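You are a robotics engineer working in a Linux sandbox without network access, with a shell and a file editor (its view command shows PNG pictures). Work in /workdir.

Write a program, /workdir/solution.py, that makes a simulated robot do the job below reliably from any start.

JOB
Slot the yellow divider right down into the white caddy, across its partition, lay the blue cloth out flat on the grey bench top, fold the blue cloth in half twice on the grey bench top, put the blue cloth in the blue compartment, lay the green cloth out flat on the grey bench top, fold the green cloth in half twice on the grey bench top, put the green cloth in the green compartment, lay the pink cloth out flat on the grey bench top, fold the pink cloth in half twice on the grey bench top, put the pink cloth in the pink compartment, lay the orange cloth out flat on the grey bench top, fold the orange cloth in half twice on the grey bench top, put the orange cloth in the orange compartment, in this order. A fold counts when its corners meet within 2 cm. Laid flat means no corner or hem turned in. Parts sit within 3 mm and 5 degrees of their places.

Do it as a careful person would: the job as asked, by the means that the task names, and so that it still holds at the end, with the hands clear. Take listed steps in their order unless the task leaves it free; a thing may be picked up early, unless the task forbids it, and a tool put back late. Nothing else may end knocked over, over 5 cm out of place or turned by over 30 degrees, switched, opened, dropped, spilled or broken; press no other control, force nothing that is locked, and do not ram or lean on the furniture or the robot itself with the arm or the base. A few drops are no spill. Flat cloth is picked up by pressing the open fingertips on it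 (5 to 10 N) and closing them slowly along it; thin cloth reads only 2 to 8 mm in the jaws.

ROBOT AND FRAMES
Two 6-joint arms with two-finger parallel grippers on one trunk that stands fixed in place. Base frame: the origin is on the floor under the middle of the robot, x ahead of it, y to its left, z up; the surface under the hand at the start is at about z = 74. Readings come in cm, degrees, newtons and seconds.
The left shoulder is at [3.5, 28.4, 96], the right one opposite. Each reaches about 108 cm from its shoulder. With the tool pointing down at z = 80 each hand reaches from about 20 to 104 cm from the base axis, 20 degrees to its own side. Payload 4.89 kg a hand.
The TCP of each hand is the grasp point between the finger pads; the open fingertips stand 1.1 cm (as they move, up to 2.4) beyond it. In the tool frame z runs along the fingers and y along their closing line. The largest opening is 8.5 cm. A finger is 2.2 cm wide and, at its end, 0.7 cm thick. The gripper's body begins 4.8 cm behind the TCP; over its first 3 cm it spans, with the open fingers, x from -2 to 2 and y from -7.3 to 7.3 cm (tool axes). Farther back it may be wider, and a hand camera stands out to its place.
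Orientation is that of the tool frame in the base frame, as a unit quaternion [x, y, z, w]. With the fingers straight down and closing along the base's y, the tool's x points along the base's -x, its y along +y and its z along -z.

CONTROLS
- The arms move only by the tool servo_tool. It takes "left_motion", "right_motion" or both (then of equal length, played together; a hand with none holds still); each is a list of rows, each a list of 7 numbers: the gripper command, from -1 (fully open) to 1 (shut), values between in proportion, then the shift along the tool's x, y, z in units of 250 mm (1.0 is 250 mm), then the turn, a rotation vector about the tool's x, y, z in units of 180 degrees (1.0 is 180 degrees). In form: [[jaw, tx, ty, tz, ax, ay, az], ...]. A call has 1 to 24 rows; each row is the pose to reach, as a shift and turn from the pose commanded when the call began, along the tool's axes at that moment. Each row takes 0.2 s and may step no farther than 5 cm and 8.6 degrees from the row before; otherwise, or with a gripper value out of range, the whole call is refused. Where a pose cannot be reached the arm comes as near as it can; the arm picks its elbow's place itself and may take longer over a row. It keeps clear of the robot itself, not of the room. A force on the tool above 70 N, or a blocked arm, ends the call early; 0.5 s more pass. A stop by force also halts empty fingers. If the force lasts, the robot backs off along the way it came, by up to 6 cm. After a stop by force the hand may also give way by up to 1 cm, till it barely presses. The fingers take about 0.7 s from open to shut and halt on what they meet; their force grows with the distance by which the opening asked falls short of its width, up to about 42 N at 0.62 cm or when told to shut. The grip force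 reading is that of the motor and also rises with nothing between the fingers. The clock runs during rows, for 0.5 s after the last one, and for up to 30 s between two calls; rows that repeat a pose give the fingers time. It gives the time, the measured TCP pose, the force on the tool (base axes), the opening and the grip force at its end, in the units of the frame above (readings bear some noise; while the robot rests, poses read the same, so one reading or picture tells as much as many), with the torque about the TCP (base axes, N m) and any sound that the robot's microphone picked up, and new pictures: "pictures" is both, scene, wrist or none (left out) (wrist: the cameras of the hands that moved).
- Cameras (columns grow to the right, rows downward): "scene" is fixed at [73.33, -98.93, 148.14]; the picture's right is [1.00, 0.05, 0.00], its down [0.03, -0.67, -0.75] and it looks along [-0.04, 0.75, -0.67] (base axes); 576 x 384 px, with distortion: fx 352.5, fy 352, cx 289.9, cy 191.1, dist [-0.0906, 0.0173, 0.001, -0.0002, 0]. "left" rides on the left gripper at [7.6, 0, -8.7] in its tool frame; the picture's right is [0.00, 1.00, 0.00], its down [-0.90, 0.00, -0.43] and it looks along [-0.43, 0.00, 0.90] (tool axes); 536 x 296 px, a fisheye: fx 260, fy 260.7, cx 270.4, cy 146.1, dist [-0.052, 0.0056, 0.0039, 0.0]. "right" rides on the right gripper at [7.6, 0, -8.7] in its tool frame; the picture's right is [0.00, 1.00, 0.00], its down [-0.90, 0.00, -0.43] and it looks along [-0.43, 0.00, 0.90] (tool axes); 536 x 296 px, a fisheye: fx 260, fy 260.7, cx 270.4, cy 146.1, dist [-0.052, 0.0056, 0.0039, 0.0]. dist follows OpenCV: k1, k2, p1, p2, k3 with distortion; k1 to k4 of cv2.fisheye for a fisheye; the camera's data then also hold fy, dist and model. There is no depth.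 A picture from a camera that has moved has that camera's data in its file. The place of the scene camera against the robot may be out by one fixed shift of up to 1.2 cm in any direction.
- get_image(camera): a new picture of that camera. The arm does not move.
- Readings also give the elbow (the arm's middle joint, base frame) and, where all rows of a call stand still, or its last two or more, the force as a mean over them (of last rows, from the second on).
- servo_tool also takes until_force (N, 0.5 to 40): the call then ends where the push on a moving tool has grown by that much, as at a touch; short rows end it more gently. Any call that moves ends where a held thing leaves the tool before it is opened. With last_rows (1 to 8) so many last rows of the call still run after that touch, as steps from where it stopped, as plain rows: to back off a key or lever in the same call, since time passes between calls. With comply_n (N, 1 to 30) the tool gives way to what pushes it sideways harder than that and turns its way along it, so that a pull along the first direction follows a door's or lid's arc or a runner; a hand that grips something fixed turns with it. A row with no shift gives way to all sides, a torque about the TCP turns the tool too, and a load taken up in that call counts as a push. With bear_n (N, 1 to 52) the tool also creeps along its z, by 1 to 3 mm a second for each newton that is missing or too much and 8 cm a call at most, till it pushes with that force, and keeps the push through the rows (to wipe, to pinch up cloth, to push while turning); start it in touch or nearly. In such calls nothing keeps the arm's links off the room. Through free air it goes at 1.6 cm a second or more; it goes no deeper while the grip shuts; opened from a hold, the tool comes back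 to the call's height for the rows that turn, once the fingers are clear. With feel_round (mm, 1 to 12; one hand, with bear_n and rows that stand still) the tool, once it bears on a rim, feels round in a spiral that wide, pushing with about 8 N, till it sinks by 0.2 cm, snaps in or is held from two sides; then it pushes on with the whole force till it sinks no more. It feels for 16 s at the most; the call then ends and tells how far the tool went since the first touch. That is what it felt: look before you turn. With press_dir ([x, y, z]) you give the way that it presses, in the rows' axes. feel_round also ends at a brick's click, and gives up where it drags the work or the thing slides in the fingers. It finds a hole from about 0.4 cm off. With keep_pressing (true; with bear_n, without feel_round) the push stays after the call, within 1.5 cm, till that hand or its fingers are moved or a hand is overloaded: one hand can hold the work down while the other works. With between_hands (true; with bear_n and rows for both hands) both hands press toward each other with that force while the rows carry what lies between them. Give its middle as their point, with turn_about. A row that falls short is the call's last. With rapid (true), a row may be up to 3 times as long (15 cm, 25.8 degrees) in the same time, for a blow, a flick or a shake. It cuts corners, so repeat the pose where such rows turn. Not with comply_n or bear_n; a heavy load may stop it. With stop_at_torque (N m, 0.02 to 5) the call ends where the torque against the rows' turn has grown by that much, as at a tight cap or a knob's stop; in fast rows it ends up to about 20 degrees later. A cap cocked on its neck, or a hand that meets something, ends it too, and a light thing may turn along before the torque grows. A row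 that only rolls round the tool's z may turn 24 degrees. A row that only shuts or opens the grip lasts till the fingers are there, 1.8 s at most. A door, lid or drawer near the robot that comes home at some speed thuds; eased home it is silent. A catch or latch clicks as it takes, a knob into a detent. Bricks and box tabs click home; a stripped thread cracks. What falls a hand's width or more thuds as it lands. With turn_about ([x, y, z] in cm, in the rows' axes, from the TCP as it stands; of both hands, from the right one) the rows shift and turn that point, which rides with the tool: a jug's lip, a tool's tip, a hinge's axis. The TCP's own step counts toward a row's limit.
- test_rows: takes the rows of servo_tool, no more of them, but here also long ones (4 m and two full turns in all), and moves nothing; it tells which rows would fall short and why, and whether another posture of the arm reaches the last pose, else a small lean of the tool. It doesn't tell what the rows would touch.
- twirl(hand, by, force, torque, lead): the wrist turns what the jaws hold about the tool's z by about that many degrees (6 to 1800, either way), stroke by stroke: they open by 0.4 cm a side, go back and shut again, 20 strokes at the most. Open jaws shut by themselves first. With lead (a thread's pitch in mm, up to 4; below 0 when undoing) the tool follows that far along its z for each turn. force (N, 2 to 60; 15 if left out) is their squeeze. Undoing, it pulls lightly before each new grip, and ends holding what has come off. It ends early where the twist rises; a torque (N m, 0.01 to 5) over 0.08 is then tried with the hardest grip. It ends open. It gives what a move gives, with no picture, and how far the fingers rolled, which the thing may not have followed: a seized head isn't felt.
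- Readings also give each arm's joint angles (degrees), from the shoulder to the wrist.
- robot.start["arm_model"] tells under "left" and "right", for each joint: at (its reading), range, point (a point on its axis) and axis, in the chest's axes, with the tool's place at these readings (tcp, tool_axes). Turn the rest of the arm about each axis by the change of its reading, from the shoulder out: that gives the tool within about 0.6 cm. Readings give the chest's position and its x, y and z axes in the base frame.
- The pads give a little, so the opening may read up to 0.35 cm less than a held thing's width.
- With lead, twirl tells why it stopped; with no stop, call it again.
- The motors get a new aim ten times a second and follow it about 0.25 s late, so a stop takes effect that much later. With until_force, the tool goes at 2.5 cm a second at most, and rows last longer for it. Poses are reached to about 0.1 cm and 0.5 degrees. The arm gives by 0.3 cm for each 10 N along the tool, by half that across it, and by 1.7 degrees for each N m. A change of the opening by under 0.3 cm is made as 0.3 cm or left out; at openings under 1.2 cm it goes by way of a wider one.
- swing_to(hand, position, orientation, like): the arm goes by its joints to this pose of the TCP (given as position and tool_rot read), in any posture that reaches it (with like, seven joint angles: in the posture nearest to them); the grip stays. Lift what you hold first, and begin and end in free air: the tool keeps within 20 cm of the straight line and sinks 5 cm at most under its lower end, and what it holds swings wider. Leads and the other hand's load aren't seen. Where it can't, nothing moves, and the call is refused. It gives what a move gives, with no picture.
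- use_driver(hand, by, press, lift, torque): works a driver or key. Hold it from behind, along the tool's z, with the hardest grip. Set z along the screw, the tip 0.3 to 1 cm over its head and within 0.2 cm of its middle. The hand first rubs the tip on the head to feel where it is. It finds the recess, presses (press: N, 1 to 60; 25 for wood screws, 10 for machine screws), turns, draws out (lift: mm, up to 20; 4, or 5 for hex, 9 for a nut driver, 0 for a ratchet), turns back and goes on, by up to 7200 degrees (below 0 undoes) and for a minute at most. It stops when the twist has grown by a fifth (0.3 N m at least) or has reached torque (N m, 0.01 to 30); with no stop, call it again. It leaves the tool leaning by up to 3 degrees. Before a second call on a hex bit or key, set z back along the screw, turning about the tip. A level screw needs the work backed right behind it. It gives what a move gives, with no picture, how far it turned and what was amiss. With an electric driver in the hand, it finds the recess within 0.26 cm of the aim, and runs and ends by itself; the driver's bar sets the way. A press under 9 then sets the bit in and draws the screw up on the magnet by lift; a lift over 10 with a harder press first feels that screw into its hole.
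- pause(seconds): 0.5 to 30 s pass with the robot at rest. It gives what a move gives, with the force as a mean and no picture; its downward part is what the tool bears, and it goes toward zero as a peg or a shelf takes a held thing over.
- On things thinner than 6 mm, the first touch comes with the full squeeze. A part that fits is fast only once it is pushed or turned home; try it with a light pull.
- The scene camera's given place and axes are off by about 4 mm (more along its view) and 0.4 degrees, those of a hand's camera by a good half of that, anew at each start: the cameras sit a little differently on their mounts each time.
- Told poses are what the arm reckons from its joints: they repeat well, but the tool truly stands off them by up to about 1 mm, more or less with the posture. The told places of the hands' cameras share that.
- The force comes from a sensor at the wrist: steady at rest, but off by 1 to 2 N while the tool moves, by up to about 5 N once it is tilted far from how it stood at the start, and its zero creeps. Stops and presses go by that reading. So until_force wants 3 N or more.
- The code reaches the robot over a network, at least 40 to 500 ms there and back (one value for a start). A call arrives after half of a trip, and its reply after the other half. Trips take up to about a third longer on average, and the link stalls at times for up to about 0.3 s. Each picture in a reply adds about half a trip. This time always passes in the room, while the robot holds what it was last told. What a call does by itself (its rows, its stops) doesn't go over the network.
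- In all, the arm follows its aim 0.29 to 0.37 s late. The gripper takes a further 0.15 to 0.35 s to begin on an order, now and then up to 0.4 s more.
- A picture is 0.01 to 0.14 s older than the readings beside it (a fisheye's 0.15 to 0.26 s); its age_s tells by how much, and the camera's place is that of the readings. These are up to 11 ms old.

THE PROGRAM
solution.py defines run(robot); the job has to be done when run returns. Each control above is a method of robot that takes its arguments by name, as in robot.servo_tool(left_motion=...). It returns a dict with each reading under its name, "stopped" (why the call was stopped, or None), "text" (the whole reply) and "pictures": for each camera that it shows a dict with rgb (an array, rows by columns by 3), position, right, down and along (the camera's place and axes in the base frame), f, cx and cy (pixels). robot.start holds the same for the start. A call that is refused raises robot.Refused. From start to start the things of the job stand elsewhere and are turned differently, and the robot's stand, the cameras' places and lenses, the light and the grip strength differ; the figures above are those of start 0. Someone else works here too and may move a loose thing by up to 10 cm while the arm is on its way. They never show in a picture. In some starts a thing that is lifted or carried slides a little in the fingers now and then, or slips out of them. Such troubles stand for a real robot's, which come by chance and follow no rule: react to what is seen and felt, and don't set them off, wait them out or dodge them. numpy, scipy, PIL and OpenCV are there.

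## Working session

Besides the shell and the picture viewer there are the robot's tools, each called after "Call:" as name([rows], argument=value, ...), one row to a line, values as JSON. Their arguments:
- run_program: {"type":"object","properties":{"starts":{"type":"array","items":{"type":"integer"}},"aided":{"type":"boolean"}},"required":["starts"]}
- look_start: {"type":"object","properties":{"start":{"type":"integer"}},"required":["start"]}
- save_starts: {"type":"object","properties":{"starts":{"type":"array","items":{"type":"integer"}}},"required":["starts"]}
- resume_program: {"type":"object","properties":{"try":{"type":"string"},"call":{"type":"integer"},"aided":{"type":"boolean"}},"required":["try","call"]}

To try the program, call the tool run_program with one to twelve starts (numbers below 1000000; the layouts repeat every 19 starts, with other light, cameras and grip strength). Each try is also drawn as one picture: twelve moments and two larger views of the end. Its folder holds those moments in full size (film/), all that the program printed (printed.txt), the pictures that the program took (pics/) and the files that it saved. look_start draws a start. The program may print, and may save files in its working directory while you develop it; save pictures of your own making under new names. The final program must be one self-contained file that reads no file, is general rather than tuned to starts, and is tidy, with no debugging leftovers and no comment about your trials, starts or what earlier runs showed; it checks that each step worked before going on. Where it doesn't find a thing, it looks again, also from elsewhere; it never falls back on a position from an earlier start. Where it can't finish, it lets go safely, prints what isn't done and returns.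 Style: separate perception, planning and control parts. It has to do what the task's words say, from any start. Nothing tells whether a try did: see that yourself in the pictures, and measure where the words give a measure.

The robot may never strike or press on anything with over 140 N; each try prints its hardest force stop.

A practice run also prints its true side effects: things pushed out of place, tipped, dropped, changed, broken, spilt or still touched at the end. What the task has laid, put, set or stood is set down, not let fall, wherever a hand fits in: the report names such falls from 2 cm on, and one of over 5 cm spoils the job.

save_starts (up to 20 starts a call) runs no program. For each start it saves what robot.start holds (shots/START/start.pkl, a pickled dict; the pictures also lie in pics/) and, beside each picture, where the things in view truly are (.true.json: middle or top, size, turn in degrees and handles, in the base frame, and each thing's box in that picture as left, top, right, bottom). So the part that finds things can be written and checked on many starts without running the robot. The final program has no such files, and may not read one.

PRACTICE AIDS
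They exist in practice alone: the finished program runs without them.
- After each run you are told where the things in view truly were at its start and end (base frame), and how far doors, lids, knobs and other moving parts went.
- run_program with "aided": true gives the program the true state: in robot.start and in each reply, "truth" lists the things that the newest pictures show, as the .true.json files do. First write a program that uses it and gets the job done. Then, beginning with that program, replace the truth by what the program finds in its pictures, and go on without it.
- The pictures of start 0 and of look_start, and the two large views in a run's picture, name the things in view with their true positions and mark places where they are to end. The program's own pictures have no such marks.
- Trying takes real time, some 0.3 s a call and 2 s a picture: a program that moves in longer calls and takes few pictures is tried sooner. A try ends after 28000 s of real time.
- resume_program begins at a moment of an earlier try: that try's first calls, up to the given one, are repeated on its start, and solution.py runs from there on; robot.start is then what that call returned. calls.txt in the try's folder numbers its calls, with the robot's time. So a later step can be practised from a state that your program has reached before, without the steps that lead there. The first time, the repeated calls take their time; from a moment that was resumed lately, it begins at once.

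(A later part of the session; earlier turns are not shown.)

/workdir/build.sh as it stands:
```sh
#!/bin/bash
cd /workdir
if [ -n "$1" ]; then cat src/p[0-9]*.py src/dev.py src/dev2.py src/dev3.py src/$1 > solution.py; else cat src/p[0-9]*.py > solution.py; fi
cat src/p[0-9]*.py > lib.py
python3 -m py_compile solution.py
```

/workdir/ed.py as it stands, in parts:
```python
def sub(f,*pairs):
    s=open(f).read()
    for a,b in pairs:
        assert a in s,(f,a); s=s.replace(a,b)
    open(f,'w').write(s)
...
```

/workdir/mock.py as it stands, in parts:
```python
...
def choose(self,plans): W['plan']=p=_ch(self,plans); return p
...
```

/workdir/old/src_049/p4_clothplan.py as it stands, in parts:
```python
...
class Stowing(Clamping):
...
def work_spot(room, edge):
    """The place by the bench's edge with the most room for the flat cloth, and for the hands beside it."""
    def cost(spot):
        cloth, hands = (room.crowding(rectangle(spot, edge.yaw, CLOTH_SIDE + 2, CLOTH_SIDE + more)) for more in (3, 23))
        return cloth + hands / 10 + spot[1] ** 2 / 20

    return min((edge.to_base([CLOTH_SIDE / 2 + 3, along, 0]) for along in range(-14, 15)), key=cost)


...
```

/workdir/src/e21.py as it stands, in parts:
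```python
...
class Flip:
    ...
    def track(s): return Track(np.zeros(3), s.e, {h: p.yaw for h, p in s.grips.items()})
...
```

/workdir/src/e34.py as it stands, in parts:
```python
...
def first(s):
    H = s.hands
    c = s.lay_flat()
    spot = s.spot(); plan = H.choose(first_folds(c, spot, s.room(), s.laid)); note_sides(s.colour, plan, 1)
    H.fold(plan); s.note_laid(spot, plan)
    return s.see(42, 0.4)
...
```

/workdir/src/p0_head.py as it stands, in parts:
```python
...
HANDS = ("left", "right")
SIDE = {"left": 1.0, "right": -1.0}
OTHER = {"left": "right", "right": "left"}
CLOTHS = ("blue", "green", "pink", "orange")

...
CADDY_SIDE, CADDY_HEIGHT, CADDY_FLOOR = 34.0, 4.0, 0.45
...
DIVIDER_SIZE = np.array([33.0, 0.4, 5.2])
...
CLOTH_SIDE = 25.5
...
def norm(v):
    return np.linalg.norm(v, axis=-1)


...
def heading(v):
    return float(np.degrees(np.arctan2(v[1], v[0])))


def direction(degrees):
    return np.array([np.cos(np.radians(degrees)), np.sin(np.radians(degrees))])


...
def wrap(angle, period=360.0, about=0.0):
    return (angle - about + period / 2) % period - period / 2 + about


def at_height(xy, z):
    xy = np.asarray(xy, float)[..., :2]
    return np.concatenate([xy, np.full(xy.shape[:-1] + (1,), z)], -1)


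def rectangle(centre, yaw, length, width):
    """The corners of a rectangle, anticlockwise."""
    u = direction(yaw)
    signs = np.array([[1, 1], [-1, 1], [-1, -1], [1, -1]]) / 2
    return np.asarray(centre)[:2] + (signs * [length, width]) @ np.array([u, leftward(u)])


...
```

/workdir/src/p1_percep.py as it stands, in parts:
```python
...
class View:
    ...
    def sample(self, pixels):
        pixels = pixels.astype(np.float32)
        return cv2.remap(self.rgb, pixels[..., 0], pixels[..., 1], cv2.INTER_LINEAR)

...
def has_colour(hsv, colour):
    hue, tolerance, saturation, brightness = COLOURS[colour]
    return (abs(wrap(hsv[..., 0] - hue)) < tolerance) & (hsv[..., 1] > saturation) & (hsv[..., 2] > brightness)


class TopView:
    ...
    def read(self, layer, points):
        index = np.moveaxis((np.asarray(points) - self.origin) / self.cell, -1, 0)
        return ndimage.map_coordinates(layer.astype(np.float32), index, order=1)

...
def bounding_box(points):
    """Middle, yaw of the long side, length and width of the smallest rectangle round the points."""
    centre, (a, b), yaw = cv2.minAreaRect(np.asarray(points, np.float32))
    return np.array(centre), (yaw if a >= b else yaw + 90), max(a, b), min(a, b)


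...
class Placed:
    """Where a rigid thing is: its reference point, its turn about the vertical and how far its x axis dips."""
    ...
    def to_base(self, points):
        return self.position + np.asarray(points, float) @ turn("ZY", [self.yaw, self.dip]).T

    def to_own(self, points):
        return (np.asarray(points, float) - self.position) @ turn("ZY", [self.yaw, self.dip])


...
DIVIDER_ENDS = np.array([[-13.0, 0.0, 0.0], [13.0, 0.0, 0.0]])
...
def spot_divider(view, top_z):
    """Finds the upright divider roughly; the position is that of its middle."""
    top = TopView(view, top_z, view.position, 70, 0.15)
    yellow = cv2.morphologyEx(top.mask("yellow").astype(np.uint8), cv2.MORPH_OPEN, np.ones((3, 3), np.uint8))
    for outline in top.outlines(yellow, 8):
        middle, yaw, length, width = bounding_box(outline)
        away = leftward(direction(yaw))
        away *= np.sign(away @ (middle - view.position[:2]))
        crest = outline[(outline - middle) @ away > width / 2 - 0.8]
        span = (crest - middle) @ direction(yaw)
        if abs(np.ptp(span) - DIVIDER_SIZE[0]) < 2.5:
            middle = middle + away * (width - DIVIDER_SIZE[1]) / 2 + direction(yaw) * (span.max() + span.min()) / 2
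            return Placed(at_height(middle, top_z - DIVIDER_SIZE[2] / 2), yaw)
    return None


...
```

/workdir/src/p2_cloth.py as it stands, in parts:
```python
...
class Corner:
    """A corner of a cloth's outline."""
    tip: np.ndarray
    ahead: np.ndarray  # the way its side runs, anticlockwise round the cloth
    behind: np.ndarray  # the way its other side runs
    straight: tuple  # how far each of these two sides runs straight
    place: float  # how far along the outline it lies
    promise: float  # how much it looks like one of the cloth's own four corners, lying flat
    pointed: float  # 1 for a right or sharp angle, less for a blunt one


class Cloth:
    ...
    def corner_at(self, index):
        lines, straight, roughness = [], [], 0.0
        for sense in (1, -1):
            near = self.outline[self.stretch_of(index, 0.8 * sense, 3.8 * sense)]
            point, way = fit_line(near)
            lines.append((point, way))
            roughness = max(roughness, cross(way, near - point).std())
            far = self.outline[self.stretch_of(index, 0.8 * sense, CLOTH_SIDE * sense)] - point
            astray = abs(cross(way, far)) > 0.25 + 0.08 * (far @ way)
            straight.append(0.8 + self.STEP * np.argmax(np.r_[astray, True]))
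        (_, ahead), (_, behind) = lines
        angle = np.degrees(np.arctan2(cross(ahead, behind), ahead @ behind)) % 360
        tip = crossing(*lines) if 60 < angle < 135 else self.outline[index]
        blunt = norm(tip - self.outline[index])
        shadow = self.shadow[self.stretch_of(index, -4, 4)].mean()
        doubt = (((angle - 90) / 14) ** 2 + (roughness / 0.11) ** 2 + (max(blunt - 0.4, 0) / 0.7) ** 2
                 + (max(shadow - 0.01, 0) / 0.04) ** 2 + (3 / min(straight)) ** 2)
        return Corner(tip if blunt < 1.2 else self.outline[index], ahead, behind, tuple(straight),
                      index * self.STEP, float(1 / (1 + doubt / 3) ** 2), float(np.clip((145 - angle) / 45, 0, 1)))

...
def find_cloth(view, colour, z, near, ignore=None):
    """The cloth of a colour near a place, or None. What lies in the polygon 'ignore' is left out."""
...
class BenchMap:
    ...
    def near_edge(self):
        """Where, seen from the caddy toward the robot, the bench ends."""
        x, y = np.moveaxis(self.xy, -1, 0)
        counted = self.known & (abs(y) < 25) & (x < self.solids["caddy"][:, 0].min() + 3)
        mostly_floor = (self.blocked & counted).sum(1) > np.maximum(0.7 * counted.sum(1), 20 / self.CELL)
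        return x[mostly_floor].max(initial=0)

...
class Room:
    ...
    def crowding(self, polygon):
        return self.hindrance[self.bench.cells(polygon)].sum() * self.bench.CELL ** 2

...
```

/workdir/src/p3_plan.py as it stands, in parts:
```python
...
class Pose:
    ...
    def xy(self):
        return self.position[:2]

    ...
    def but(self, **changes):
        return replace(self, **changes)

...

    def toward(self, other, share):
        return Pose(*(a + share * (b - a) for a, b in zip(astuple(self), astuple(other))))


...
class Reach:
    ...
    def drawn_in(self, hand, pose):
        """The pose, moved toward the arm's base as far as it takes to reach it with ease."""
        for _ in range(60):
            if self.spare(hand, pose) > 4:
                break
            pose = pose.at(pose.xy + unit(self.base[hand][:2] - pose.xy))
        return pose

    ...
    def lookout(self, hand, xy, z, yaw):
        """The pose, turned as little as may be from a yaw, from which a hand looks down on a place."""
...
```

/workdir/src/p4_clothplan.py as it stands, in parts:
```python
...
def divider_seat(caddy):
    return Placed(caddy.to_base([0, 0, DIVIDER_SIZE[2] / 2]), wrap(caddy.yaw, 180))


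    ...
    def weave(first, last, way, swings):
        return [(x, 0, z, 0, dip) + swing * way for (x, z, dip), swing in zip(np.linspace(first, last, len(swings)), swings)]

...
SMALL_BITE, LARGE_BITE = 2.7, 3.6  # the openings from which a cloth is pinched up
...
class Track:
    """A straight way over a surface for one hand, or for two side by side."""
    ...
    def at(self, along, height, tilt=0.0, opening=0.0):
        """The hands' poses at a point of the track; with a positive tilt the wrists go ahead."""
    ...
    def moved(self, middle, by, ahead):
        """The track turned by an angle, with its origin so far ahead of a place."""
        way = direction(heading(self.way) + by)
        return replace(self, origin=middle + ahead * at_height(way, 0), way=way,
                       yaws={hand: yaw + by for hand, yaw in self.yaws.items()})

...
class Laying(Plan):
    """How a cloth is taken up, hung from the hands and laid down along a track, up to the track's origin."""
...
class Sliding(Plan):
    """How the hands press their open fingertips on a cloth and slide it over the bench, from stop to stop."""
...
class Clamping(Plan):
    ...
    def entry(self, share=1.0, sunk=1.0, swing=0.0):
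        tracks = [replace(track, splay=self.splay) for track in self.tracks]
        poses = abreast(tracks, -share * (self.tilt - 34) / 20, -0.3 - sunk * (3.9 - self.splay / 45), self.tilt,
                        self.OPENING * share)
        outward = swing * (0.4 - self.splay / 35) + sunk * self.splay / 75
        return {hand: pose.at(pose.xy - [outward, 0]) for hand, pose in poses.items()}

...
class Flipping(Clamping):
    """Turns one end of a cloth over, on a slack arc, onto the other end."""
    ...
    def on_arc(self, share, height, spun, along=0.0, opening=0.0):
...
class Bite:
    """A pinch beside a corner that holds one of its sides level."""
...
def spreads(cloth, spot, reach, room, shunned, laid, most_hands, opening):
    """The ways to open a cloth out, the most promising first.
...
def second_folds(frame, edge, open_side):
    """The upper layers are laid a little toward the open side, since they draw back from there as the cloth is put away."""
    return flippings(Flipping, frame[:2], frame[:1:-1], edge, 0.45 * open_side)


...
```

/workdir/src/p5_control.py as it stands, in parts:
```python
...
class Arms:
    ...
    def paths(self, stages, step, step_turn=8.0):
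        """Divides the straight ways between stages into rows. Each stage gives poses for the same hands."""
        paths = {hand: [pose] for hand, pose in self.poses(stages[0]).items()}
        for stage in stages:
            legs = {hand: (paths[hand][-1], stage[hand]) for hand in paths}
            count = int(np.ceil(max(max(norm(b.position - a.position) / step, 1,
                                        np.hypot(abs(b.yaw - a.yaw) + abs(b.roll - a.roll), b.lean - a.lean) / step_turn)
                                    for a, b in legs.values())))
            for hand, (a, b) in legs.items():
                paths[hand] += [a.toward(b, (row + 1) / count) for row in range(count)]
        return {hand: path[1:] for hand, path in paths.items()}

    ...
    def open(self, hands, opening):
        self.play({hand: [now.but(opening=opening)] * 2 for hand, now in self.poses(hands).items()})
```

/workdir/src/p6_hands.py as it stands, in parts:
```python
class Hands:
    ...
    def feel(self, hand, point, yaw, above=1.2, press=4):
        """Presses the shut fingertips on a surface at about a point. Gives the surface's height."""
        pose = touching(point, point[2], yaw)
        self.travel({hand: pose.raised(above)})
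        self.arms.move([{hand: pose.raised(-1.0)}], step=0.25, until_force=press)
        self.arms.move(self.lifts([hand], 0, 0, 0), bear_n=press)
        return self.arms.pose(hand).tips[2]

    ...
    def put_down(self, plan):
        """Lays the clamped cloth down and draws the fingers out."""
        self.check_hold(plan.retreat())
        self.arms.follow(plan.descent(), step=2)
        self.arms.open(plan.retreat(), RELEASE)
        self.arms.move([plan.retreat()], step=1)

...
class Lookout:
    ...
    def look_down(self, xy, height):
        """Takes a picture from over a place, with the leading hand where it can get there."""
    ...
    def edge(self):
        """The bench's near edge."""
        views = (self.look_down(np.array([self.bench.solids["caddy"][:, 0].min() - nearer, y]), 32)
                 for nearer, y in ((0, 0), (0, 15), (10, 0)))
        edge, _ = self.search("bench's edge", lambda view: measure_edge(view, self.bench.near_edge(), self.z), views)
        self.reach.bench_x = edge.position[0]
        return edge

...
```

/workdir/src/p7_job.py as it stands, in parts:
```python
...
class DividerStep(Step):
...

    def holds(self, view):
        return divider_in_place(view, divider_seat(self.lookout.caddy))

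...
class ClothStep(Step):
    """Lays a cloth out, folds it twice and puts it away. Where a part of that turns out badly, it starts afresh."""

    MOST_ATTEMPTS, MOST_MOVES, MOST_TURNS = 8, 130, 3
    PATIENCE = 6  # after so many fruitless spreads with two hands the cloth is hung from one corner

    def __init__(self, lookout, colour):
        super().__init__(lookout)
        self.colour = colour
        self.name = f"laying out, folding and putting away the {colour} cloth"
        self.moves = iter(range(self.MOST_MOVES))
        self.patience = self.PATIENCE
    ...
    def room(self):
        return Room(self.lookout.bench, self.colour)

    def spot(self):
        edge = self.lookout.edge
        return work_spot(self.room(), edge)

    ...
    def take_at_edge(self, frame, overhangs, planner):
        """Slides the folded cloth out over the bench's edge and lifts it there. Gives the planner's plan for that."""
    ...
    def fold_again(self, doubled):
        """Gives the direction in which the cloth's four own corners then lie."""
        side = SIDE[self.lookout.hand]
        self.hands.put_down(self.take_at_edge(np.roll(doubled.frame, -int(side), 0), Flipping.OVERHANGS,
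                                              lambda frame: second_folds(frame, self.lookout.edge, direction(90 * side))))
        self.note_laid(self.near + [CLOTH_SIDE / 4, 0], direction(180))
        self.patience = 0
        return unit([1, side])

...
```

```bash
cd /workdir && awk 'length>120 {print FILENAME":"FNR": "$0}' src/p*.py
```

```text
src/p1_percep.py:69:         return has_colour(cv2.cvtColor(self.sample(pixels[None]), cv2.COLOR_RGB2HSV), colour).mean() if len(pixels) else 0
src/p2_cloth.py:260:         hard = [ndimage.binary_opening(bench.blocked | ~bench.known, iterations=2), bench.xy[..., 0] <= bench.near_edge(),
src/p3_plan.py:149:         on_arm = [wrist, (wrist + bend) / 2, bend, (bend + forearm) / 2, *(forearm - back * forward for back in (0, 8, 16))]
src/p3_plan.py:167:         """The pose to pass between two others. It is within easy reach, and a hand doesn't turn while it lies on its side."""
src/p4_clothplan.py:18:     along, across, about_end = np.array([[1, 0, 0, 0, 0], [0, 1, 0, 0, 0], [0, 0.5, 0, -np.degrees(1 / DIVIDER_SIZE[0]), 0]])
src/p4_clothplan.py:21:         return [(x, 0, z, 0, dip) + swing * way for (x, z, dip), swing in zip(np.linspace(first, last, len(swings)), swings)]
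src/p4_clothplan.py:25:               *weave((-0.15, rim + 0.2, 3.5), (0.5, rim - 0.8, 3.5), across, [0.25, -0.25] * 3 + [0.17, -0.12, 0.07, 0]),
src/p4_clothplan.py:28:               *weave((0.3, rim / 2 + 0.15, 0), (0.3, rim / 2 - 0.6, 0), along, [0.3, -0.3] * 3 + [0]), (0.3, 0, -0.4, 0, 0)]
src/p4_clothplan.py:38: LEANS = ((60, 0), (54, 0), (54, 8), (52, 15), (48, 22), (48, 30))  # tilts and splays of a hand at the edge, the best first
src/p4_clothplan.py:145:             rows += [{hand: first[hand].toward(last[hand], share) for hand in first} for share in np.linspace(0, 1, count)]
src/p4_clothplan.py:176:         return [self.entry(*point) for point in ((0.9, 0.75), (0.8, 0.5, 0.6), (0.7, 0.3, 1), (0.55, 0.15, 1), (0.4, 0.15, 0.5),
src/p4_clothplan.py:204:         return [self.on_arc(*point) for point in ((0.05, 0.25, 0.15), (0.14, 0.5, 0.3), (0.4, 0.88, 0.5), (0.5, 1, 0.63))]
src/p4_clothplan.py:256:                key=lambda spot: room.crowding(rectangle(spot, edge.yaw, CLOTH_SIDE + 2, CLOTH_SIDE + 3)) + spot[1] ** 2 / 8)
src/p4_clothplan.py:279:         return cls(at_height(corner.tip + (opening - 0.8 + narrowing) * side + depth * inward, z), side, inward, opening)
src/p4_clothplan.py:299:             options += [(cost - 3 * tilt - 8 * drag, Laying(grips, track.moved(spot, 0, free - CLOTH_SIDE / 2), free, drag, tilt))
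src/p4_clothplan.py:309:     costs = [room.crowding(rectangle(middle, bearing, 2 * half + 12, 20)) + norm(middle - spot) + abs(abs(bearing) - 90) / 6
src/p4_clothplan.py:360:     track = Track(lie.to_base([inward, 0, 0]), direction(lie.yaw), {hand: lie.yaw - 90 * SIDE[hand] for hand in HANDS}, 1, span)
src/p4_clothplan.py:369:         lies = [Placed(edge.to_base([inward, edge.to_own(spot)[1], 0]), edge.yaw) for inward in (staying, CLOTH_SIDE + 1.5)]
src/p4_clothplan.py:408:     """The places, the best for a planner's clampings first, at which a frame's first side overhangs the bench's edge."""
src/p4_clothplan.py:417:             options.append((crowding + abs(along) / 4 + abs((berth - frame)[:, 1].mean()) / 2 + plan.splay - plan.tilt, berth))
src/p4_clothplan.py:449:         options.append((2 * abs(by) + abs(midway) + 100 * (hand != leading), Sliding([{hand: pose} for pose in (first, turned, last)])))
src/p4_clothplan.py:454:     """The track of a hand that lies on its side and holds a cloth so far from a corner toward another one, and so deep."""
src/p4_clothplan.py:458:     return Track(at_height(corner + margin * along - depth * outward, z), way, {hand: wrap(heading(way) - 90 * SIDE[hand])}, -1)
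src/p4_clothplan.py:487:     """The upper layers are laid a little toward the open side, since they draw back from there as the cloth is put away."""
src/p5_control.py:58:                                         np.hypot(abs(b.yaw - a.yaw) + abs(b.roll - a.roll), b.lean - a.lean) / step_turn)
src/p6_hands.py:132:             stages = [{hand: self.reach.drawn_in(hand, pose.but(position=pose.position + by)) for hand, pose in held.items()}
src/p6_hands.py:231:             cloth = find_cloth(self.look_down(near, height), colour, self.z + thickness, near, self.bench.solids["caddy"])
src/p7_job.py:23:             if divider and abs(divider_seat(self.lookout.caddy).to_own(divider.to_base(DIVIDER_ENDS))[:, 2]).max() < 0.3:
src/p7_job.py:56:         near, far = (self.hands.feel(hand, top, seat.yaw - 90 * SIDE[hand], CADDY_HEIGHT + 0.5) - top[2] for top in tops)
src/p7_job.py:118:         """A place, fit for a planner's clamping, at which the first side of the cloth's frame overhangs the bench's edge."""
src/p7_job.py:167:         plan = self.hands.choose(spreads(cloth, spot, self.reach, self.room(), self.shunned, self.laid, most_hands, opening))
src/p7_job.py:224:                 bites = [Bite(place, direction(caddy.yaw + by), direction(caddy.yaw + by + 90), LARGE_BITE) for by in (0, 90)]
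src/p7_job.py:266:                                               lambda frame: second_folds(frame, self.lookout.edge, direction(90 * side))))
```

```bash
cd /workdir && ./build.sh && python3 mock.py 17 bad > /tmp/before.txt; cat > /tmp/c2.py <<'E'
from ed import *
def lines(f,d):
    L=open(f).read().split('\n')
    for n,t in d.items(): L[n-1]=t
    open(f,'w').write('\n'.join(L))
lines('src/p1_percep.py',{69:'''        if len(pixels) == 0:
            return 0.0
        return has_colour(cv2.cvtColor(self.sample(pixels[None]), cv2.COLOR_RGB2HSV), colour).mean()'''})
lines('src/p2_cloth.py',{260:'''        hard = [ndimage.binary_opening(bench.blocked | ~bench.known, iterations=2),''',
261:'''                bench.xy[..., 0] <= bench.near_edge(), *map(bench.cells, bench.solids.values())]'''})
lines('src/p3_plan.py',{149:'''        on_arm = [wrist, (wrist + bend) / 2, bend, (bend + forearm) / 2,
                  *(forearm - back * forward for back in (0, 8, 16))]''',
167:'''        """The pose, within easy reach, to pass between two others. A hand doesn't turn while it lies on its side."""'''})
lines('src/p4_clothplan.py',{
18:'''    along, across = np.eye(5)[:2]
    about_end = np.array([0, 0.5, 0, -np.degrees(1 / DIVIDER_SIZE[0]), 0])''',
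21:'''        line = np.linspace(first, last, len(swings))
        return [(x, 0, z, 0, dip) + swing * way for (x, z, dip), swing in zip(line, swings)]''',
25:'''              *weave((-0.15, rim + 0.2, 3.5), (0.5, rim - 0.8, 3.5), across,
                     [0.25, -0.25] * 3 + [0.17, -0.12, 0.07, 0]),''',
28:'''              *weave((0.3, rim / 2 + 0.15, 0), (0.3, rim / 2 - 0.6, 0), along, [0.3, -0.3] * 3 + [0]),
              (0.3, 0, -0.4, 0, 0)]''',
38:'''LEANS = ((60, 0), (54, 0), (54, 8), (52, 15), (48, 22), (48, 30))  # tilts and splays at the edge, the best first''',
145:'''            rows += [{hand: first[hand].toward(last[hand], share) for hand in first}
                     for share in np.linspace(0, 1, count)]''',
176:'''        rising = (0.9, 0.75), (0.8, 0.5, 0.6), (0.7, 0.3, 1), (0.55, 0.15, 1)''',
177:'''        shutting = (0.4, 0.15, 0.5), (0.24, 0.15), (0.24, 0.15), (0, 0), (0, 0)
        return [self.entry(*point) for point in rising + shutting]''',
204:'''        arc = (0.05, 0.25, 0.15), (0.14, 0.5, 0.3), (0.4, 0.88, 0.5), (0.5, 1, 0.63)
        return [self.on_arc(*point) for point in arc]''',
255:'''    def cost(spot):
        return room.crowding(rectangle(spot, edge.yaw, CLOTH_SIDE + 2, CLOTH_SIDE + 3)) + spot[1] ** 2 / 8
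''',
256:'''    return min((edge.to_base([CLOTH_SIDE / 2 + 3, along, 0]) for along in range(-14, 15)), key=cost)''',
279:'''        place = corner.tip + (opening - 0.8 + narrowing) * side + depth * inward
        return cls(at_height(place, z), side, inward, opening)''',
299:'''            track = track.moved(spot, 0, free - CLOTH_SIDE / 2)
            options += [(cost - 3 * tilt - 8 * drag, Laying(grips, track, free, drag, tilt))''',
309:'''    costs = [room.crowding(rectangle(middle, bearing, 2 * half + 12, 20)) + norm(middle - spot)''',
310:'''             + abs(abs(bearing) - 90) / 6 for middle, bearing in beds]''',
360:'''    yaws = {hand: lie.yaw - 90 * SIDE[hand] for hand in HANDS}''',
361:'''    return Track(lie.to_base([inward, 0, 0]), direction(lie.yaw), yaws, 1, span).at(0, 0.2, 0, 8.0)''',
369:'''        lies = [Placed(edge.to_base([inward, edge.to_own(spot)[1], 0]), edge.yaw)
                for inward in (staying, CLOTH_SIDE + 1.5)]''',
408:'''    """The places at which a frame's first side overhangs the bench's edge, the best for a planner first."""''',
417:'''            detour = abs(along) / 4 + abs((berth - frame)[:, 1].mean()) / 2
            options.append((crowding + detour + plan.splay - plan.tilt, berth))''',
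449:'''        options.append((2 * abs(by) + abs(midway) + 100 * (hand != leading),
                        Sliding([{hand: pose} for pose in (first, turned, last)])))''',
454:'''    """The track of a hand that lies on its side and holds a cloth so deep, so far from a corner toward another."""''',
458:'''    yaws = {hand: wrap(heading(way) - 90 * SIDE[hand])}
    return Track(at_height(corner + margin * along - depth * outward, z), way, yaws, -1)''',
487:'''    """The upper layers are laid a little toward the open side, since they draw back as the cloth is put away."""'''})
lines('src/p6_hands.py',{132:'''            stages = [{hand: self.reach.drawn_in(hand, pose.but(position=pose.position + by))
                       for hand, pose in held.items()}''',
231:'''            view = self.look_down(near, height)
            cloth = find_cloth(view, colour, self.z + thickness, near, self.bench.solids["caddy"])'''})
lines('src/p7_job.py',{23:'''            if divider and self.is_home(divider):''',
56:'''        near, far = (self.hands.feel(hand, top, seat.yaw - 90 * SIDE[hand], CADDY_HEIGHT + 0.5) - top[2]
                     for top in tops)''',
118:'''        """A place, fit for a planner's clamping, at which the first side of a frame overhangs the bench's edge."""''',
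167:'''        plan = self.hands.choose(
            spreads(cloth, spot, self.reach, self.room(), self.shunned, self.laid, most_hands, opening))''',
224:'''                bites = [Bite(place, direction(yaw), direction(yaw + 90), LARGE_BITE)
                         for yaw in (caddy.yaw, caddy.yaw + 90)]'''})
sub('src/p5_control.py',('''            count = int(np.ceil(max(max(norm(b.position - a.position) / step, 1,
                                        np.hypot(abs(b.yaw - a.yaw) + abs(b.roll - a.roll), b.lean - a.lean) / step_turn)
''','''            count = int(np.ceil(max(max(norm(b.position - a.position) / step, a.angle_to(b) / step_turn, 1)
'''))
sub('src/p3_plan.py',('''    def toward(self, other, share):''','''    def angle_to(self, other):
        """How far, at the most, the hand turns on the straight way to another pose."""
        return np.hypot(abs(other.yaw - self.yaw) + abs(other.roll - self.roll), other.lean - self.lean)

    def toward(self, other, share):'''))
sub('src/p7_job.py',('''    def holds(self, view):
        return divider_in_place''','''    def is_home(self, divider):
        ends = divider_seat(self.lookout.caddy).to_own(divider.to_base(DIVIDER_ENDS))
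        return abs(ends[:, 2]).max() < 0.3

    def holds(self, view):
        return divider_in_place'''),
('''        side = SIDE[self.lookout.hand]
        self.hands.put_down(self.take_at_edge(np.roll(doubled.frame, -int(side), 0), Flipping.OVERHANGS,
                                              lambda frame: second_folds(frame, self.lookout.edge, direction(90 * side))))
''','''        side, edge = SIDE[self.lookout.hand], self.lookout.edge
        plan = self.take_at_edge(np.roll(doubled.frame, -int(side), 0), Flipping.OVERHANGS,
                                 lambda frame: second_folds(frame, edge, direction(90 * side)))
        self.hands.put_down(plan)
'''))
sub('src/p0_head.py',('OTHER = {"left": "right", "right": "left"}\n',''))
sub('src/p1_percep.py',('middle, yaw, length, width = bounding_box(outline)\n        away','middle, yaw, _, width = bounding_box(outline)\n        away'))
sub('src/p2_cloth.py',('    straight: tuple  # how far each of these two sides runs straight\n',''),
('ahead, behind, tuple(straight),\n                      index * self.STEP, float','ahead, behind, index * self.STEP,\n                      float'))
E
PYTHONPATH=.:$PYTHONPATH python3 /tmp/c2.py && ./build.sh && python3 mock.py 17 bad > /tmp/after.txt; diff /tmp/before.txt /tmp/after.txt && echo same; tail -2 /tmp/after.txt; awk 'length>120' solution.py | wc -l; sed -n '/^def work_spot/,/^def place_aside/p' solution.py; grep -n "truth\|pickle\|open(" solution.py | head; mkdir -p old/src_053 && cp src/p*.py old/src_053/
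```

```text
same
The job is done.
clock 1493.4
0
def work_spot(room, edge):
    """The place by the bench's edge, nearly ahead of the robot, that has the most room for the flat cloth."""
    def cost(spot):
        return room.crowding(rectangle(spot, edge.yaw, CLOTH_SIDE + 2, CLOTH_SIDE + 3)) + spot[1] ** 2 / 8

    return min((edge.to_base([CLOTH_SIDE / 2 + 3, along, 0]) for along in range(-14, 15)), key=cost)


def place_aside(spot, room):
506:    def near_hem_is_open(self):
1504:    def open(self, hands, opening):
1589:        self.arms.open(plan.grips, opening)
1631:        self.arms.open(plan.retreat(), RELEASE)
1643:        self.arms.open(HANDS, 3.0)
1798:            self.arms.open([hand], 3.0)
1909:            if cloth.near_hem_is_open() and self.turns < self.MOST_TURNS:
```

```bash
cd /workdir && sed -i 's/MOST_TURNS = 8, 130, 3/MOST_TURNS = 8, 90, 3/' src/p7_job.py && ./build.sh && cp src/p*.py old/src_053/ && cp solution.py old/solution_053.py && python3 mock.py 4
```

```text
The job is done.
clock 1008.4
```

Call:
run_program(starts=[285,286,287,288,289,290], aided=false)

```text
start 285: the program ran to its end; ended at 1176 s after 435 calls; force stops 0; side effects: none; picture: runs/053_start285/film.png
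truly, at the start (base frame, cm): yellow divider middle [64.0, -21.0, 77.2], turned -90.0 degrees; blue cloth middle [54.7, 20.2, 75.8], its own corners [[59.8, 21.9, 74.1], [52.1, 24.4, 74.1], [45.1, 11.2, 74.3], [65.0, 14.9, 74.1]], 36% lying open; grey bench top top [70.0, -12.7, 74.0], turned -90.0 degrees; blue compartment top [55.6, -33.6, 74.4], turned -90.0 degrees; green cloth middle [74.4, 30.7, 75.7], its own corners [[78.0, 31.1, 74.1], [74.8, 24.8, 74.1], [80.7, 28.3, 77.3], [77.4, 41.4, 74.1]], 24% lying open; green compartment top [55.6, -50.4, 74.4], turned -90.0 degrees; pink cloth middle [86.8, 13.6, 75.4], its own corners [[82.6, 21.9, 74.1], [83.2, 12.2, 74.1], [92.4, 2.3, 74.1], [97.4, 11.3, 74.5]], 29% lying open; pink compartment top [72.4, -33.6, 74.4], turned -90.0 degrees; orange cloth middle [86.2, -12.5, 75.5], its own corners [[84.2, -3.4, 74.1], [90.4, -11.4, 74.1], [91.0, -22.7, 74.5], [74.4, -9.6, 74.1]], 38% lying open; orange compartment top [72.4, -50.4, 74.4], turned -90.0 degrees; divider stand middle [64.0, -21.0, 75.1], turned -90.0 degrees; white cloth caddy middle [64.0, -42.0, 76.0], turned -90.0 degrees
truly, at the end (base frame, cm): yellow divider middle [64.2, -42.0, 77.0], turned -90.0 degrees; blue cloth middle [56.1, -33.3, 75.0], its own corners [[49.1, -28.4, 75.1], [49.2, -28.2, 75.0], [49.0, -28.2, 74.5], [49.7, -28.3, 75.2]], 26% lying open; grey bench top top [70.0, -12.7, 74.0], turned -90.0 degrees; blue compartment top [55.8, -33.5, 74.4], turned -90.0 degrees; green cloth middle [55.4, -50.3, 74.8], its own corners [[49.3, -56.6, 74.5], [49.5, -56.5, 74.7], [49.6, -56.4, 74.9], [49.8, -56.3, 75.0]], 26% lying open; green compartment top [55.6, -50.3, 74.4], turned -90.0 degrees; pink cloth middle [72.8, -33.5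, 74.8], its own corners [[66.3, -28.4, 75.2], [66.4, -27.4, 74.5], [66.2, -27.8, 74.7], [66.3, -28.4, 74.8]], 27% lying open; pink compartment top [72.6, -33.6, 74.4], turned -90.0 degrees; orange cloth middle [72.2, -50.5, 74.9], its own corners [[66.1, -56.4, 75.7], [66.7, -56.3, 74.5], [66.8, -56.8, 74.7], [66.0, -56.6, 75.5]], 26% lying open; orange compartment top [72.4, -50.4, 74.4], turned -90.0 degrees; white cloth caddy middle [64.1, -42.0, 76.0], turned -90.0 degrees
The job is done.

start 286: the program ran to its end; ended at 1220 s after 471 calls; force stops 0; side effects: none; picture: runs/053_start286/film.png
truly, at the start (base frame, cm): yellow divider middle [64.0, -16.0, 77.2], turned -90.0 degrees; blue cloth middle [54.8, 25.2, 75.8], its own corners [[59.8, 26.9, 74.1], [52.1, 29.3, 74.1], [45.1, 16.2, 74.3], [65.0, 19.9, 74.1]], 36% lying open; grey bench top top [70.0, -7.7, 74.0], turned -90.0 degrees; blue compartment top [55.6, -28.6, 74.4], turned -90.0 degrees; green cloth middle [74.2, 36.4, 75.7], its own corners [[77.2, 35.9, 74.1], [71.4, 27.7, 76.2], [79.7, 33.1, 78.0], [76.8, 47.6, 74.1]], 25% lying open; green compartment top [55.6, -45.4, 74.4], turned -90.0 degrees; pink cloth middle [90.0, 17.8, 75.4], its own corners [[85.2, 23.8, 74.1], [84.4, 16.0, 74.1], [97.6, 8.1, 74.1], [98.3, 11.3, 74.2]], 26% lying open; pink compartment top [72.4, -28.6, 74.4], turned -90.0 degrees; orange cloth middle [86.2, -7.5, 75.5], its own corners [[84.2, 1.5, 74.1], [90.4, -6.4, 74.1], [91.0, -17.7, 74.5], [74.4, -4.6, 74.1]], 38% lying open; orange compartment top [72.4, -45.4, 74.4], turned -90.0 degrees; divider stand middle [64.0, -16.0, 75.1], turned -90.0 degrees; white cloth caddy middle [64.0, -37.0, 76.0], turned -90.0 degrees
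truly, at the end (base frame, cm): yellow divider middle [64.2, -37.1, 77.0], turned -90.0 degrees; blue cloth middle [56.0, -28.5, 74.9], its own corners [[49.6, -23.0, 75.5], [49.6, -22.8, 75.1], [49.3, -23.0, 75.0], [49.8, -22.4, 74.5]], 26% lying open; grey bench top top [70.0, -7.7, 74.0], turned -90.0 degrees; blue compartment top [55.8, -28.6, 74.4], turned -90.0 degrees; green cloth middle [55.3, -45.5, 74.9], its own corners [[49.5, -51.8, 75.1], [51.5, -52.1, 75.0], [49.7, -52.1, 74.5], [50.0, -52.5, 74.5]], 26% lying open; green compartment top [55.7, -45.4, 74.4], turned -90.0 degrees; pink cloth middle [72.8, -28.6, 74.8], its own corners [[66.7, -22.5, 74.7], [66.7, -22.2, 74.5], [66.6, -23.2, 75.4], [66.3, -23.2, 74.8]], 27% lying open; pink compartment top [72.6, -28.7, 74.4], turned -90.0 degrees; orange cloth middle [72.0, -45.9, 74.8], its own corners [[66.6, -52.3, 75.4], [66.5, -52.4, 75.3], [66.3, -52.5, 75.2], [66.1, -52.2, 74.5]], 27% lying open; orange compartment top [72.5, -45.5, 74.4], turned -90.0 degrees; white cloth caddy middle [64.2, -37.0, 76.0], turned -90.0 degrees
The blue cloth needs another go: stopped in row 17 (right hand): the held thing left the tool; the commanded pose is now the measured one.
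The job is done.

start 287: the program ran to its end; ended at 1334 s after 508 calls; force stops 0; side effects: none; picture: runs/053_start287/film.png
truly, at the start (base frame, cm): yellow divider middle [59.0, -21.0, 77.2], turned -90.0 degrees; blue cloth middle [49.8, 20.2, 75.8], its own corners [[54.8, 21.9, 74.1], [47.1, 24.3, 74.1], [40.1, 11.2, 74.3], [60.0, 14.9, 74.1]], 36% lying open; grey bench top top [65.0, -12.7, 74.0], turned -90.0 degrees; blue compartment top [50.6, -33.6, 74.4], turned -90.0 degrees; green cloth middle [69.5, 30.8, 75.8], its own corners [[71.9, 30.5, 74.1], [69.9, 24.2, 74.3], [74.8, 31.1, 78.0], [73.6, 40.7, 74.1]], 22% lying open; green compartment top [50.6, -50.4, 74.4], turned -90.0 degrees; pink cloth middle [82.7, 11.2, 75.4], its own corners [[78.9, 18.0, 74.1], [79.5, 10.2, 74.1], [89.2, -0.3, 74.1], [80.2, 9.1, 75.0]], 22% lying open; pink compartment top [67.4, -33.6, 74.4], turned -90.0 degrees; orange cloth middle [81.2, -12.5, 75.5], its own corners [[79.2, -3.5, 74.1], [85.4, -11.4, 74.1], [86.0, -22.7, 74.5], [69.4, -9.6, 74.1]], 38% lying open; orange compartment top [67.4, -50.4, 74.4], turned -90.0 degrees; divider stand middle [59.0, -21.0, 75.1], turned -90.0 degrees; white cloth caddy middle [59.0, -42.0, 76.0], turned -90.0 degrees
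truly, at the end (base frame, cm): yellow divider middle [59.1, -41.8, 77.0], turned -90.0 degrees; blue cloth middle [50.7, -33.4, 75.1], its own corners [[56.1, -26.7, 75.1], [55.5, -26.5, 74.9], [55.6, -26.1, 74.5], [56.3, -27.4, 75.2]], 26% lying open; grey bench top top [65.0, -12.7, 74.0], turned -90.0 degrees; blue compartment top [50.7, -33.4, 74.4], turned -90.0 degrees; green cloth middle [50.4, -50.1, 74.8], its own corners [[44.5, -56.4, 75.0], [44.6, -56.3, 74.7], [44.4, -56.4, 74.5], [45.9, -54.6, 75.8]], 26% lying open; green compartment top [50.6, -50.2, 74.4], turned -90.0 degrees; pink cloth middle [67.6, -33.0, 74.8], its own corners [[60.9, -27.3, 75.1], [62.2, -27.0, 75.0], [61.0, -27.2, 74.5], [61.3, -27.5, 74.7]], 26% lying open; pink compartment top [67.5, -33.4, 74.4], turned -90.0 degrees; orange cloth middle [67.4, -50.2, 74.8], its own corners [[61.7, -56.3, 75.3], [61.7, -56.6, 75.2], [61.8, -56.9, 74.9], [61.5, -56.7, 74.5]], 27% lying open; orange compartment top [67.4, -50.2, 74.4], turned -90.0 degrees; white cloth caddy middle [59.1, -41.8, 76.0], turned -90.0 degrees; divider stand middle [59.0, -20.8, 75.1], turned -90.0 degrees
The orange cloth needs another go: stopped in row 10 (right hand): the held thing left the tool; the commanded pose is now the measured one.
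The job is done.

start 288: the program ran to its end; ended at 1502 s after 597 calls; force stops 0; side effects: none; picture: runs/053_start288/film.png
truly, at the start (base frame, cm): yellow divider middle [49.0, -21.0, 77.2], turned -90.0 degrees; blue cloth middle [39.7, 20.2, 75.8], its own corners [[44.8, 21.9, 74.1], [37.1, 24.3, 74.1], [30.1, 11.2, 74.3], [50.0, 14.9, 74.1]], 36% lying open; grey bench top top [55.0, -12.7, 74.0], turned -90.0 degrees; blue compartment top [40.6, -33.6, 74.4], turned -90.0 degrees; green cloth middle [60.5, 28.4, 75.6], its own corners [[64.4, 20.8, 74.1], [68.2, 32.6, 75.7], [51.0, 37.6, 74.1], [49.9, 19.9, 76.7]], 46% lying open; green compartment top [40.6, -50.4, 74.4], turned -90.0 degrees; pink cloth middle [67.0, 11.4, 75.5], its own corners [[63.3, 19.5, 74.1], [63.6, 12.1, 74.1], [72.3, -0.1, 74.1], [75.3, 4.7, 74.8]], 24% lying open; pink compartment top [57.4, -33.6, 74.4], turned -90.0 degrees; orange cloth middle [71.2, -12.5, 75.5], its own corners [[69.2, -3.4, 74.1], [75.4, -11.4, 74.1], [76.0, -22.7, 74.5], [59.4, -9.6, 74.1]], 38% lying open; orange compartment top [57.4, -50.4, 74.4], turned -90.0 degrees; white cloth caddy middle [49.0, -42.0, 76.0], turned -90.0 degrees; divider stand middle [49.0, -21.0, 75.1], turned -90.0 degrees
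truly, at the end (base frame, cm): yellow divider middle [49.1, -41.5, 77.0], turned -90.0 degrees; blue cloth middle [40.8, -33.7, 74.8], its own corners [[46.4, -27.1, 75.6], [45.8, -27.3, 75.0], [45.8, -27.0, 74.8], [45.7, -29.1, 75.8]], 27% lying open; grey bench top top [55.0, -12.7, 74.0], turned -90.0 degrees; blue compartment top [40.7, -33.0, 74.4], turned -91.0 degrees; green cloth middle [40.4, -50.3, 74.8], its own corners [[34.6, -56.5, 74.5], [34.8, -55.9, 75.5], [35.3, -56.9, 75.7], [34.6, -56.3, 74.7]], 26% lying open; green compartment top [40.5, -49.8, 74.4], turned -91.0 degrees; pink cloth middle [57.6, -33.1, 74.9], its own corners [[50.7, -28.2, 75.8], [51.9, -27.7, 75.4], [51.0, -27.6, 74.5], [51.1, -27.7, 74.7]], 26% lying open; pink compartment top [57.5, -33.2, 74.4], turned -91.0 degrees; orange cloth middle [57.4, -50.2, 74.9], its own corners [[51.3, -56.9, 74.5], [51.8, -55.2, 75.5], [52.3, -56.3, 75.9], [51.4, -56.4, 74.7]], 27% lying open; orange compartment top [57.3, -50.0, 74.4], turned -91.0 degrees; white cloth caddy middle [49.0, -41.5, 76.0], turned -91.0 degrees; divider stand middle [49.0, -21.2, 75.1], turned -90.0 degrees
The green cloth needs another go: the fingers would not get hold of its hem.
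The pink cloth needs another go: the fingers hold nothing.
The pink cloth needs another go: the fingers hold nothing.
The orange cloth needs another go: the fingers would not get hold of its hem.
The orange cloth needs another go: it did not stay folded in its compartment.
The job is done.

start 289: the program ran to its end; ended at 1048 s after 439 calls; force stops 0; side effects: none; picture: runs/053_start289/film.png
truly, at the start (base frame, cm): yellow divider middle [54.0, -21.0, 77.2], turned -90.0 degrees; blue cloth middle [44.7, 20.2, 75.8], its own corners [[49.8, 21.9, 74.1], [42.1, 24.3, 74.1], [35.1, 11.2, 74.3], [55.0, 14.9, 74.1]], 36% lying open; grey bench top top [60.0, -12.7, 74.0], turned -90.0 degrees; blue compartment top [45.6, -33.6, 74.4], turned -90.0 degrees; green cloth middle [64.0, 30.7, 75.8], its own corners [[67.1, 31.2, 74.1], [64.9, 24.2, 74.1], [69.5, 27.5, 77.5], [69.0, 39.3, 74.1]], 23% lying open; green compartment top [45.6, -50.4, 74.4], turned -90.0 degrees; pink cloth middle [78.2, 12.8, 75.4], its own corners [[73.9, 19.5, 74.1], [71.7, 11.4, 74.1], [84.6, 2.1, 74.1], [87.1, 7.4, 74.5]], 29% lying open; pink compartment top [62.4, -33.6, 74.4], turned -90.0 degrees; orange cloth middle [76.2, -12.5, 75.5], its own corners [[74.2, -3.4, 74.1], [80.4, -11.4, 74.1], [81.0, -22.7, 74.5], [64.4, -9.6, 74.1]], 38% lying open; orange compartment top [62.4, -50.4, 74.4], turned -90.0 degrees; white cloth caddy middle [54.0, -42.0, 76.0], turned -90.0 degrees; divider stand middle [54.0, -21.0, 75.1], turned -90.0 degrees
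truly, at the end (base frame, cm): yellow divider middle [54.1, -41.7, 77.0], turned -91.0 degrees; blue cloth middle [45.9, -33.6, 75.1], its own corners [[51.3, -27.0, 75.0], [51.1, -26.8, 74.9], [51.2, -26.7, 74.5], [51.5, -27.5, 75.1]], 26% lying open; grey bench top top [60.0, -12.7, 74.0], turned -90.0 degrees; blue compartment top [45.7, -33.2, 74.4], turned -91.0 degrees; green cloth middle [45.3, -49.7, 75.1], its own corners [[40.3, -56.6, 74.9], [40.2, -56.5, 74.7], [40.0, -56.8, 74.5], [40.4, -55.7, 75.4]], 25% lying open; green compartment top [45.5, -50.0, 74.4], turned -91.0 degrees; pink cloth middle [62.6, -32.9, 74.9], its own corners [[57.0, -27.4, 76.1], [56.8, -27.3, 75.4], [56.1, -27.3, 75.1], [57.6, -27.9, 74.5]], 27% lying open; pink compartment top [62.5, -33.4, 74.4], turned -91.0 degrees; orange cloth middle [62.1, -50.2, 74.8], its own corners [[56.8, -56.7, 75.3], [56.8, -56.6, 74.7], [56.7, -56.9, 74.5], [56.7, -56.0, 75.4]], 26% lying open; orange compartment top [62.3, -50.2, 74.4], turned -91.0 degrees; white cloth caddy middle [54.0, -41.7, 76.0], turned -91.0 degrees; divider stand middle [54.0, -21.0, 75.1], turned -90.0 degrees
The job is done.

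start 290: the program ran to its end; ended at 1518 s after 543 calls; force stops 0; side effects: none; picture: runs/053_start290/film.png
truly, at the start (base frame, cm): yellow divider middle [59.0, -21.0, 77.2], turned -90.0 degrees; blue cloth middle [49.8, 20.2, 75.8], its own corners [[54.8, 21.9, 74.1], [47.1, 24.3, 74.1], [40.1, 11.2, 74.3], [60.0, 14.9, 74.1]], 36% lying open; grey bench top top [65.0, -12.7, 74.0], turned -90.0 degrees; blue compartment top [50.6, -33.6, 74.4], turned -90.0 degrees; green cloth middle [68.7, 31.3, 75.6], its own corners [[72.4, 31.1, 74.1], [70.9, 25.6, 75.1], [74.0, 28.1, 77.6], [72.6, 41.5, 74.1]], 23% lying open; green compartment top [50.6, -50.4, 74.4], turned -90.0 degrees; pink cloth middle [82.3, 12.7, 75.6], its own corners [[77.6, 19.2, 74.1], [76.0, 10.8, 74.1], [89.5, 2.1, 74.1], [92.6, 12.0, 74.4]], 28% lying open; pink compartment top [67.4, -33.6, 74.4], turned -90.0 degrees; orange cloth middle [81.2, -12.5, 75.5], its own corners [[79.2, -3.5, 74.1], [85.4, -11.4, 74.1], [86.0, -22.7, 74.5], [69.4, -9.6, 74.1]], 38% lying open; orange compartment top [67.4, -50.4, 74.4], turned -90.0 degrees; divider stand middle [59.0, -21.0, 75.1], turned -90.0 degrees; white cloth caddy middle [59.0, -42.0, 76.0], turned -90.0 degrees
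truly, at the end (base frame, cm): yellow divider middle [59.2, -41.7, 77.0], turned -90.0 degrees; blue cloth middle [50.7, -33.7, 75.1], its own corners [[56.1, -26.8, 75.1], [55.4, -26.8, 75.0], [55.3, -26.5, 74.5], [56.3, -27.6, 75.3]], 25% lying open; grey bench top top [65.0, -12.7, 74.0], turned -90.0 degrees; blue compartment top [50.8, -33.2, 74.4], turned -90.0 degrees; green cloth middle [50.6, -50.0, 74.8], its own corners [[45.0, -56.6, 74.8], [45.1, -56.5, 75.3], [45.0, -56.3, 75.4], [44.9, -56.3, 74.7]], 26% lying open; green compartment top [50.6, -50.0, 74.4], turned -90.0 degrees; pink cloth middle [67.4, -32.6, 74.8], its own corners [[61.1, -27.4, 75.4], [61.0, -26.8, 74.5], [60.7, -27.2, 74.7], [61.1, -27.1, 75.1]], 26% lying open; pink compartment top [67.6, -33.4, 74.4], turned -90.0 degrees; orange cloth middle [67.2, -50.1, 74.8], its own corners [[61.5, -56.5, 74.5], [61.5, -56.7, 75.1], [61.6, -56.3, 76.0], [61.2, -56.3, 74.5]], 27% lying open; orange compartment top [67.4, -50.1, 74.4], turned -90.0 degrees; white cloth caddy middle [59.1, -41.7, 76.0], turned -90.0 degrees; divider stand middle [59.0, -20.8, 75.1], turned -91.0 degrees
The green cloth needs another go: the fingers hold nothing.
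The green cloth needs another go: the fingers hold nothing.
The pink cloth needs another go: the fingers hold nothing.
The job is done.
```

```bash
cd /workdir; ls -d runs/053*; ls runs/053_start285/pics | head -8; ls runs/053_start285/pics | wc -l; sed -n '60,75p' runs/053_start285/calls.txt | cut -c1-220
```

```text
runs/053_start285
runs/053_start286
runs/053_start287
runs/053_start288
runs/053_start289
runs/053_start290
000_left.json
000_left.png
000_right.json
000_right.png
000_scene.json
000_scene.png
001_scene.json
001_scene.png
124
60 153.9 s test_rows
61 159.1 s servo_tool
62 161.5 s servo_tool
63 161.7 s test_rows
64 167.9 s servo_tool
65 170.6 s servo_tool
66 173.2 s servo_tool
67 178.8 s servo_tool
68 182.7 s servo_tool
69 185.9 s servo_tool
70 187.5 s servo_tool
71 189.2 s servo_tool
72 193.2 s servo_tool
73 193.4 s get_image
74 193.8 s test_rows
75 200.0 s servo_tool
```

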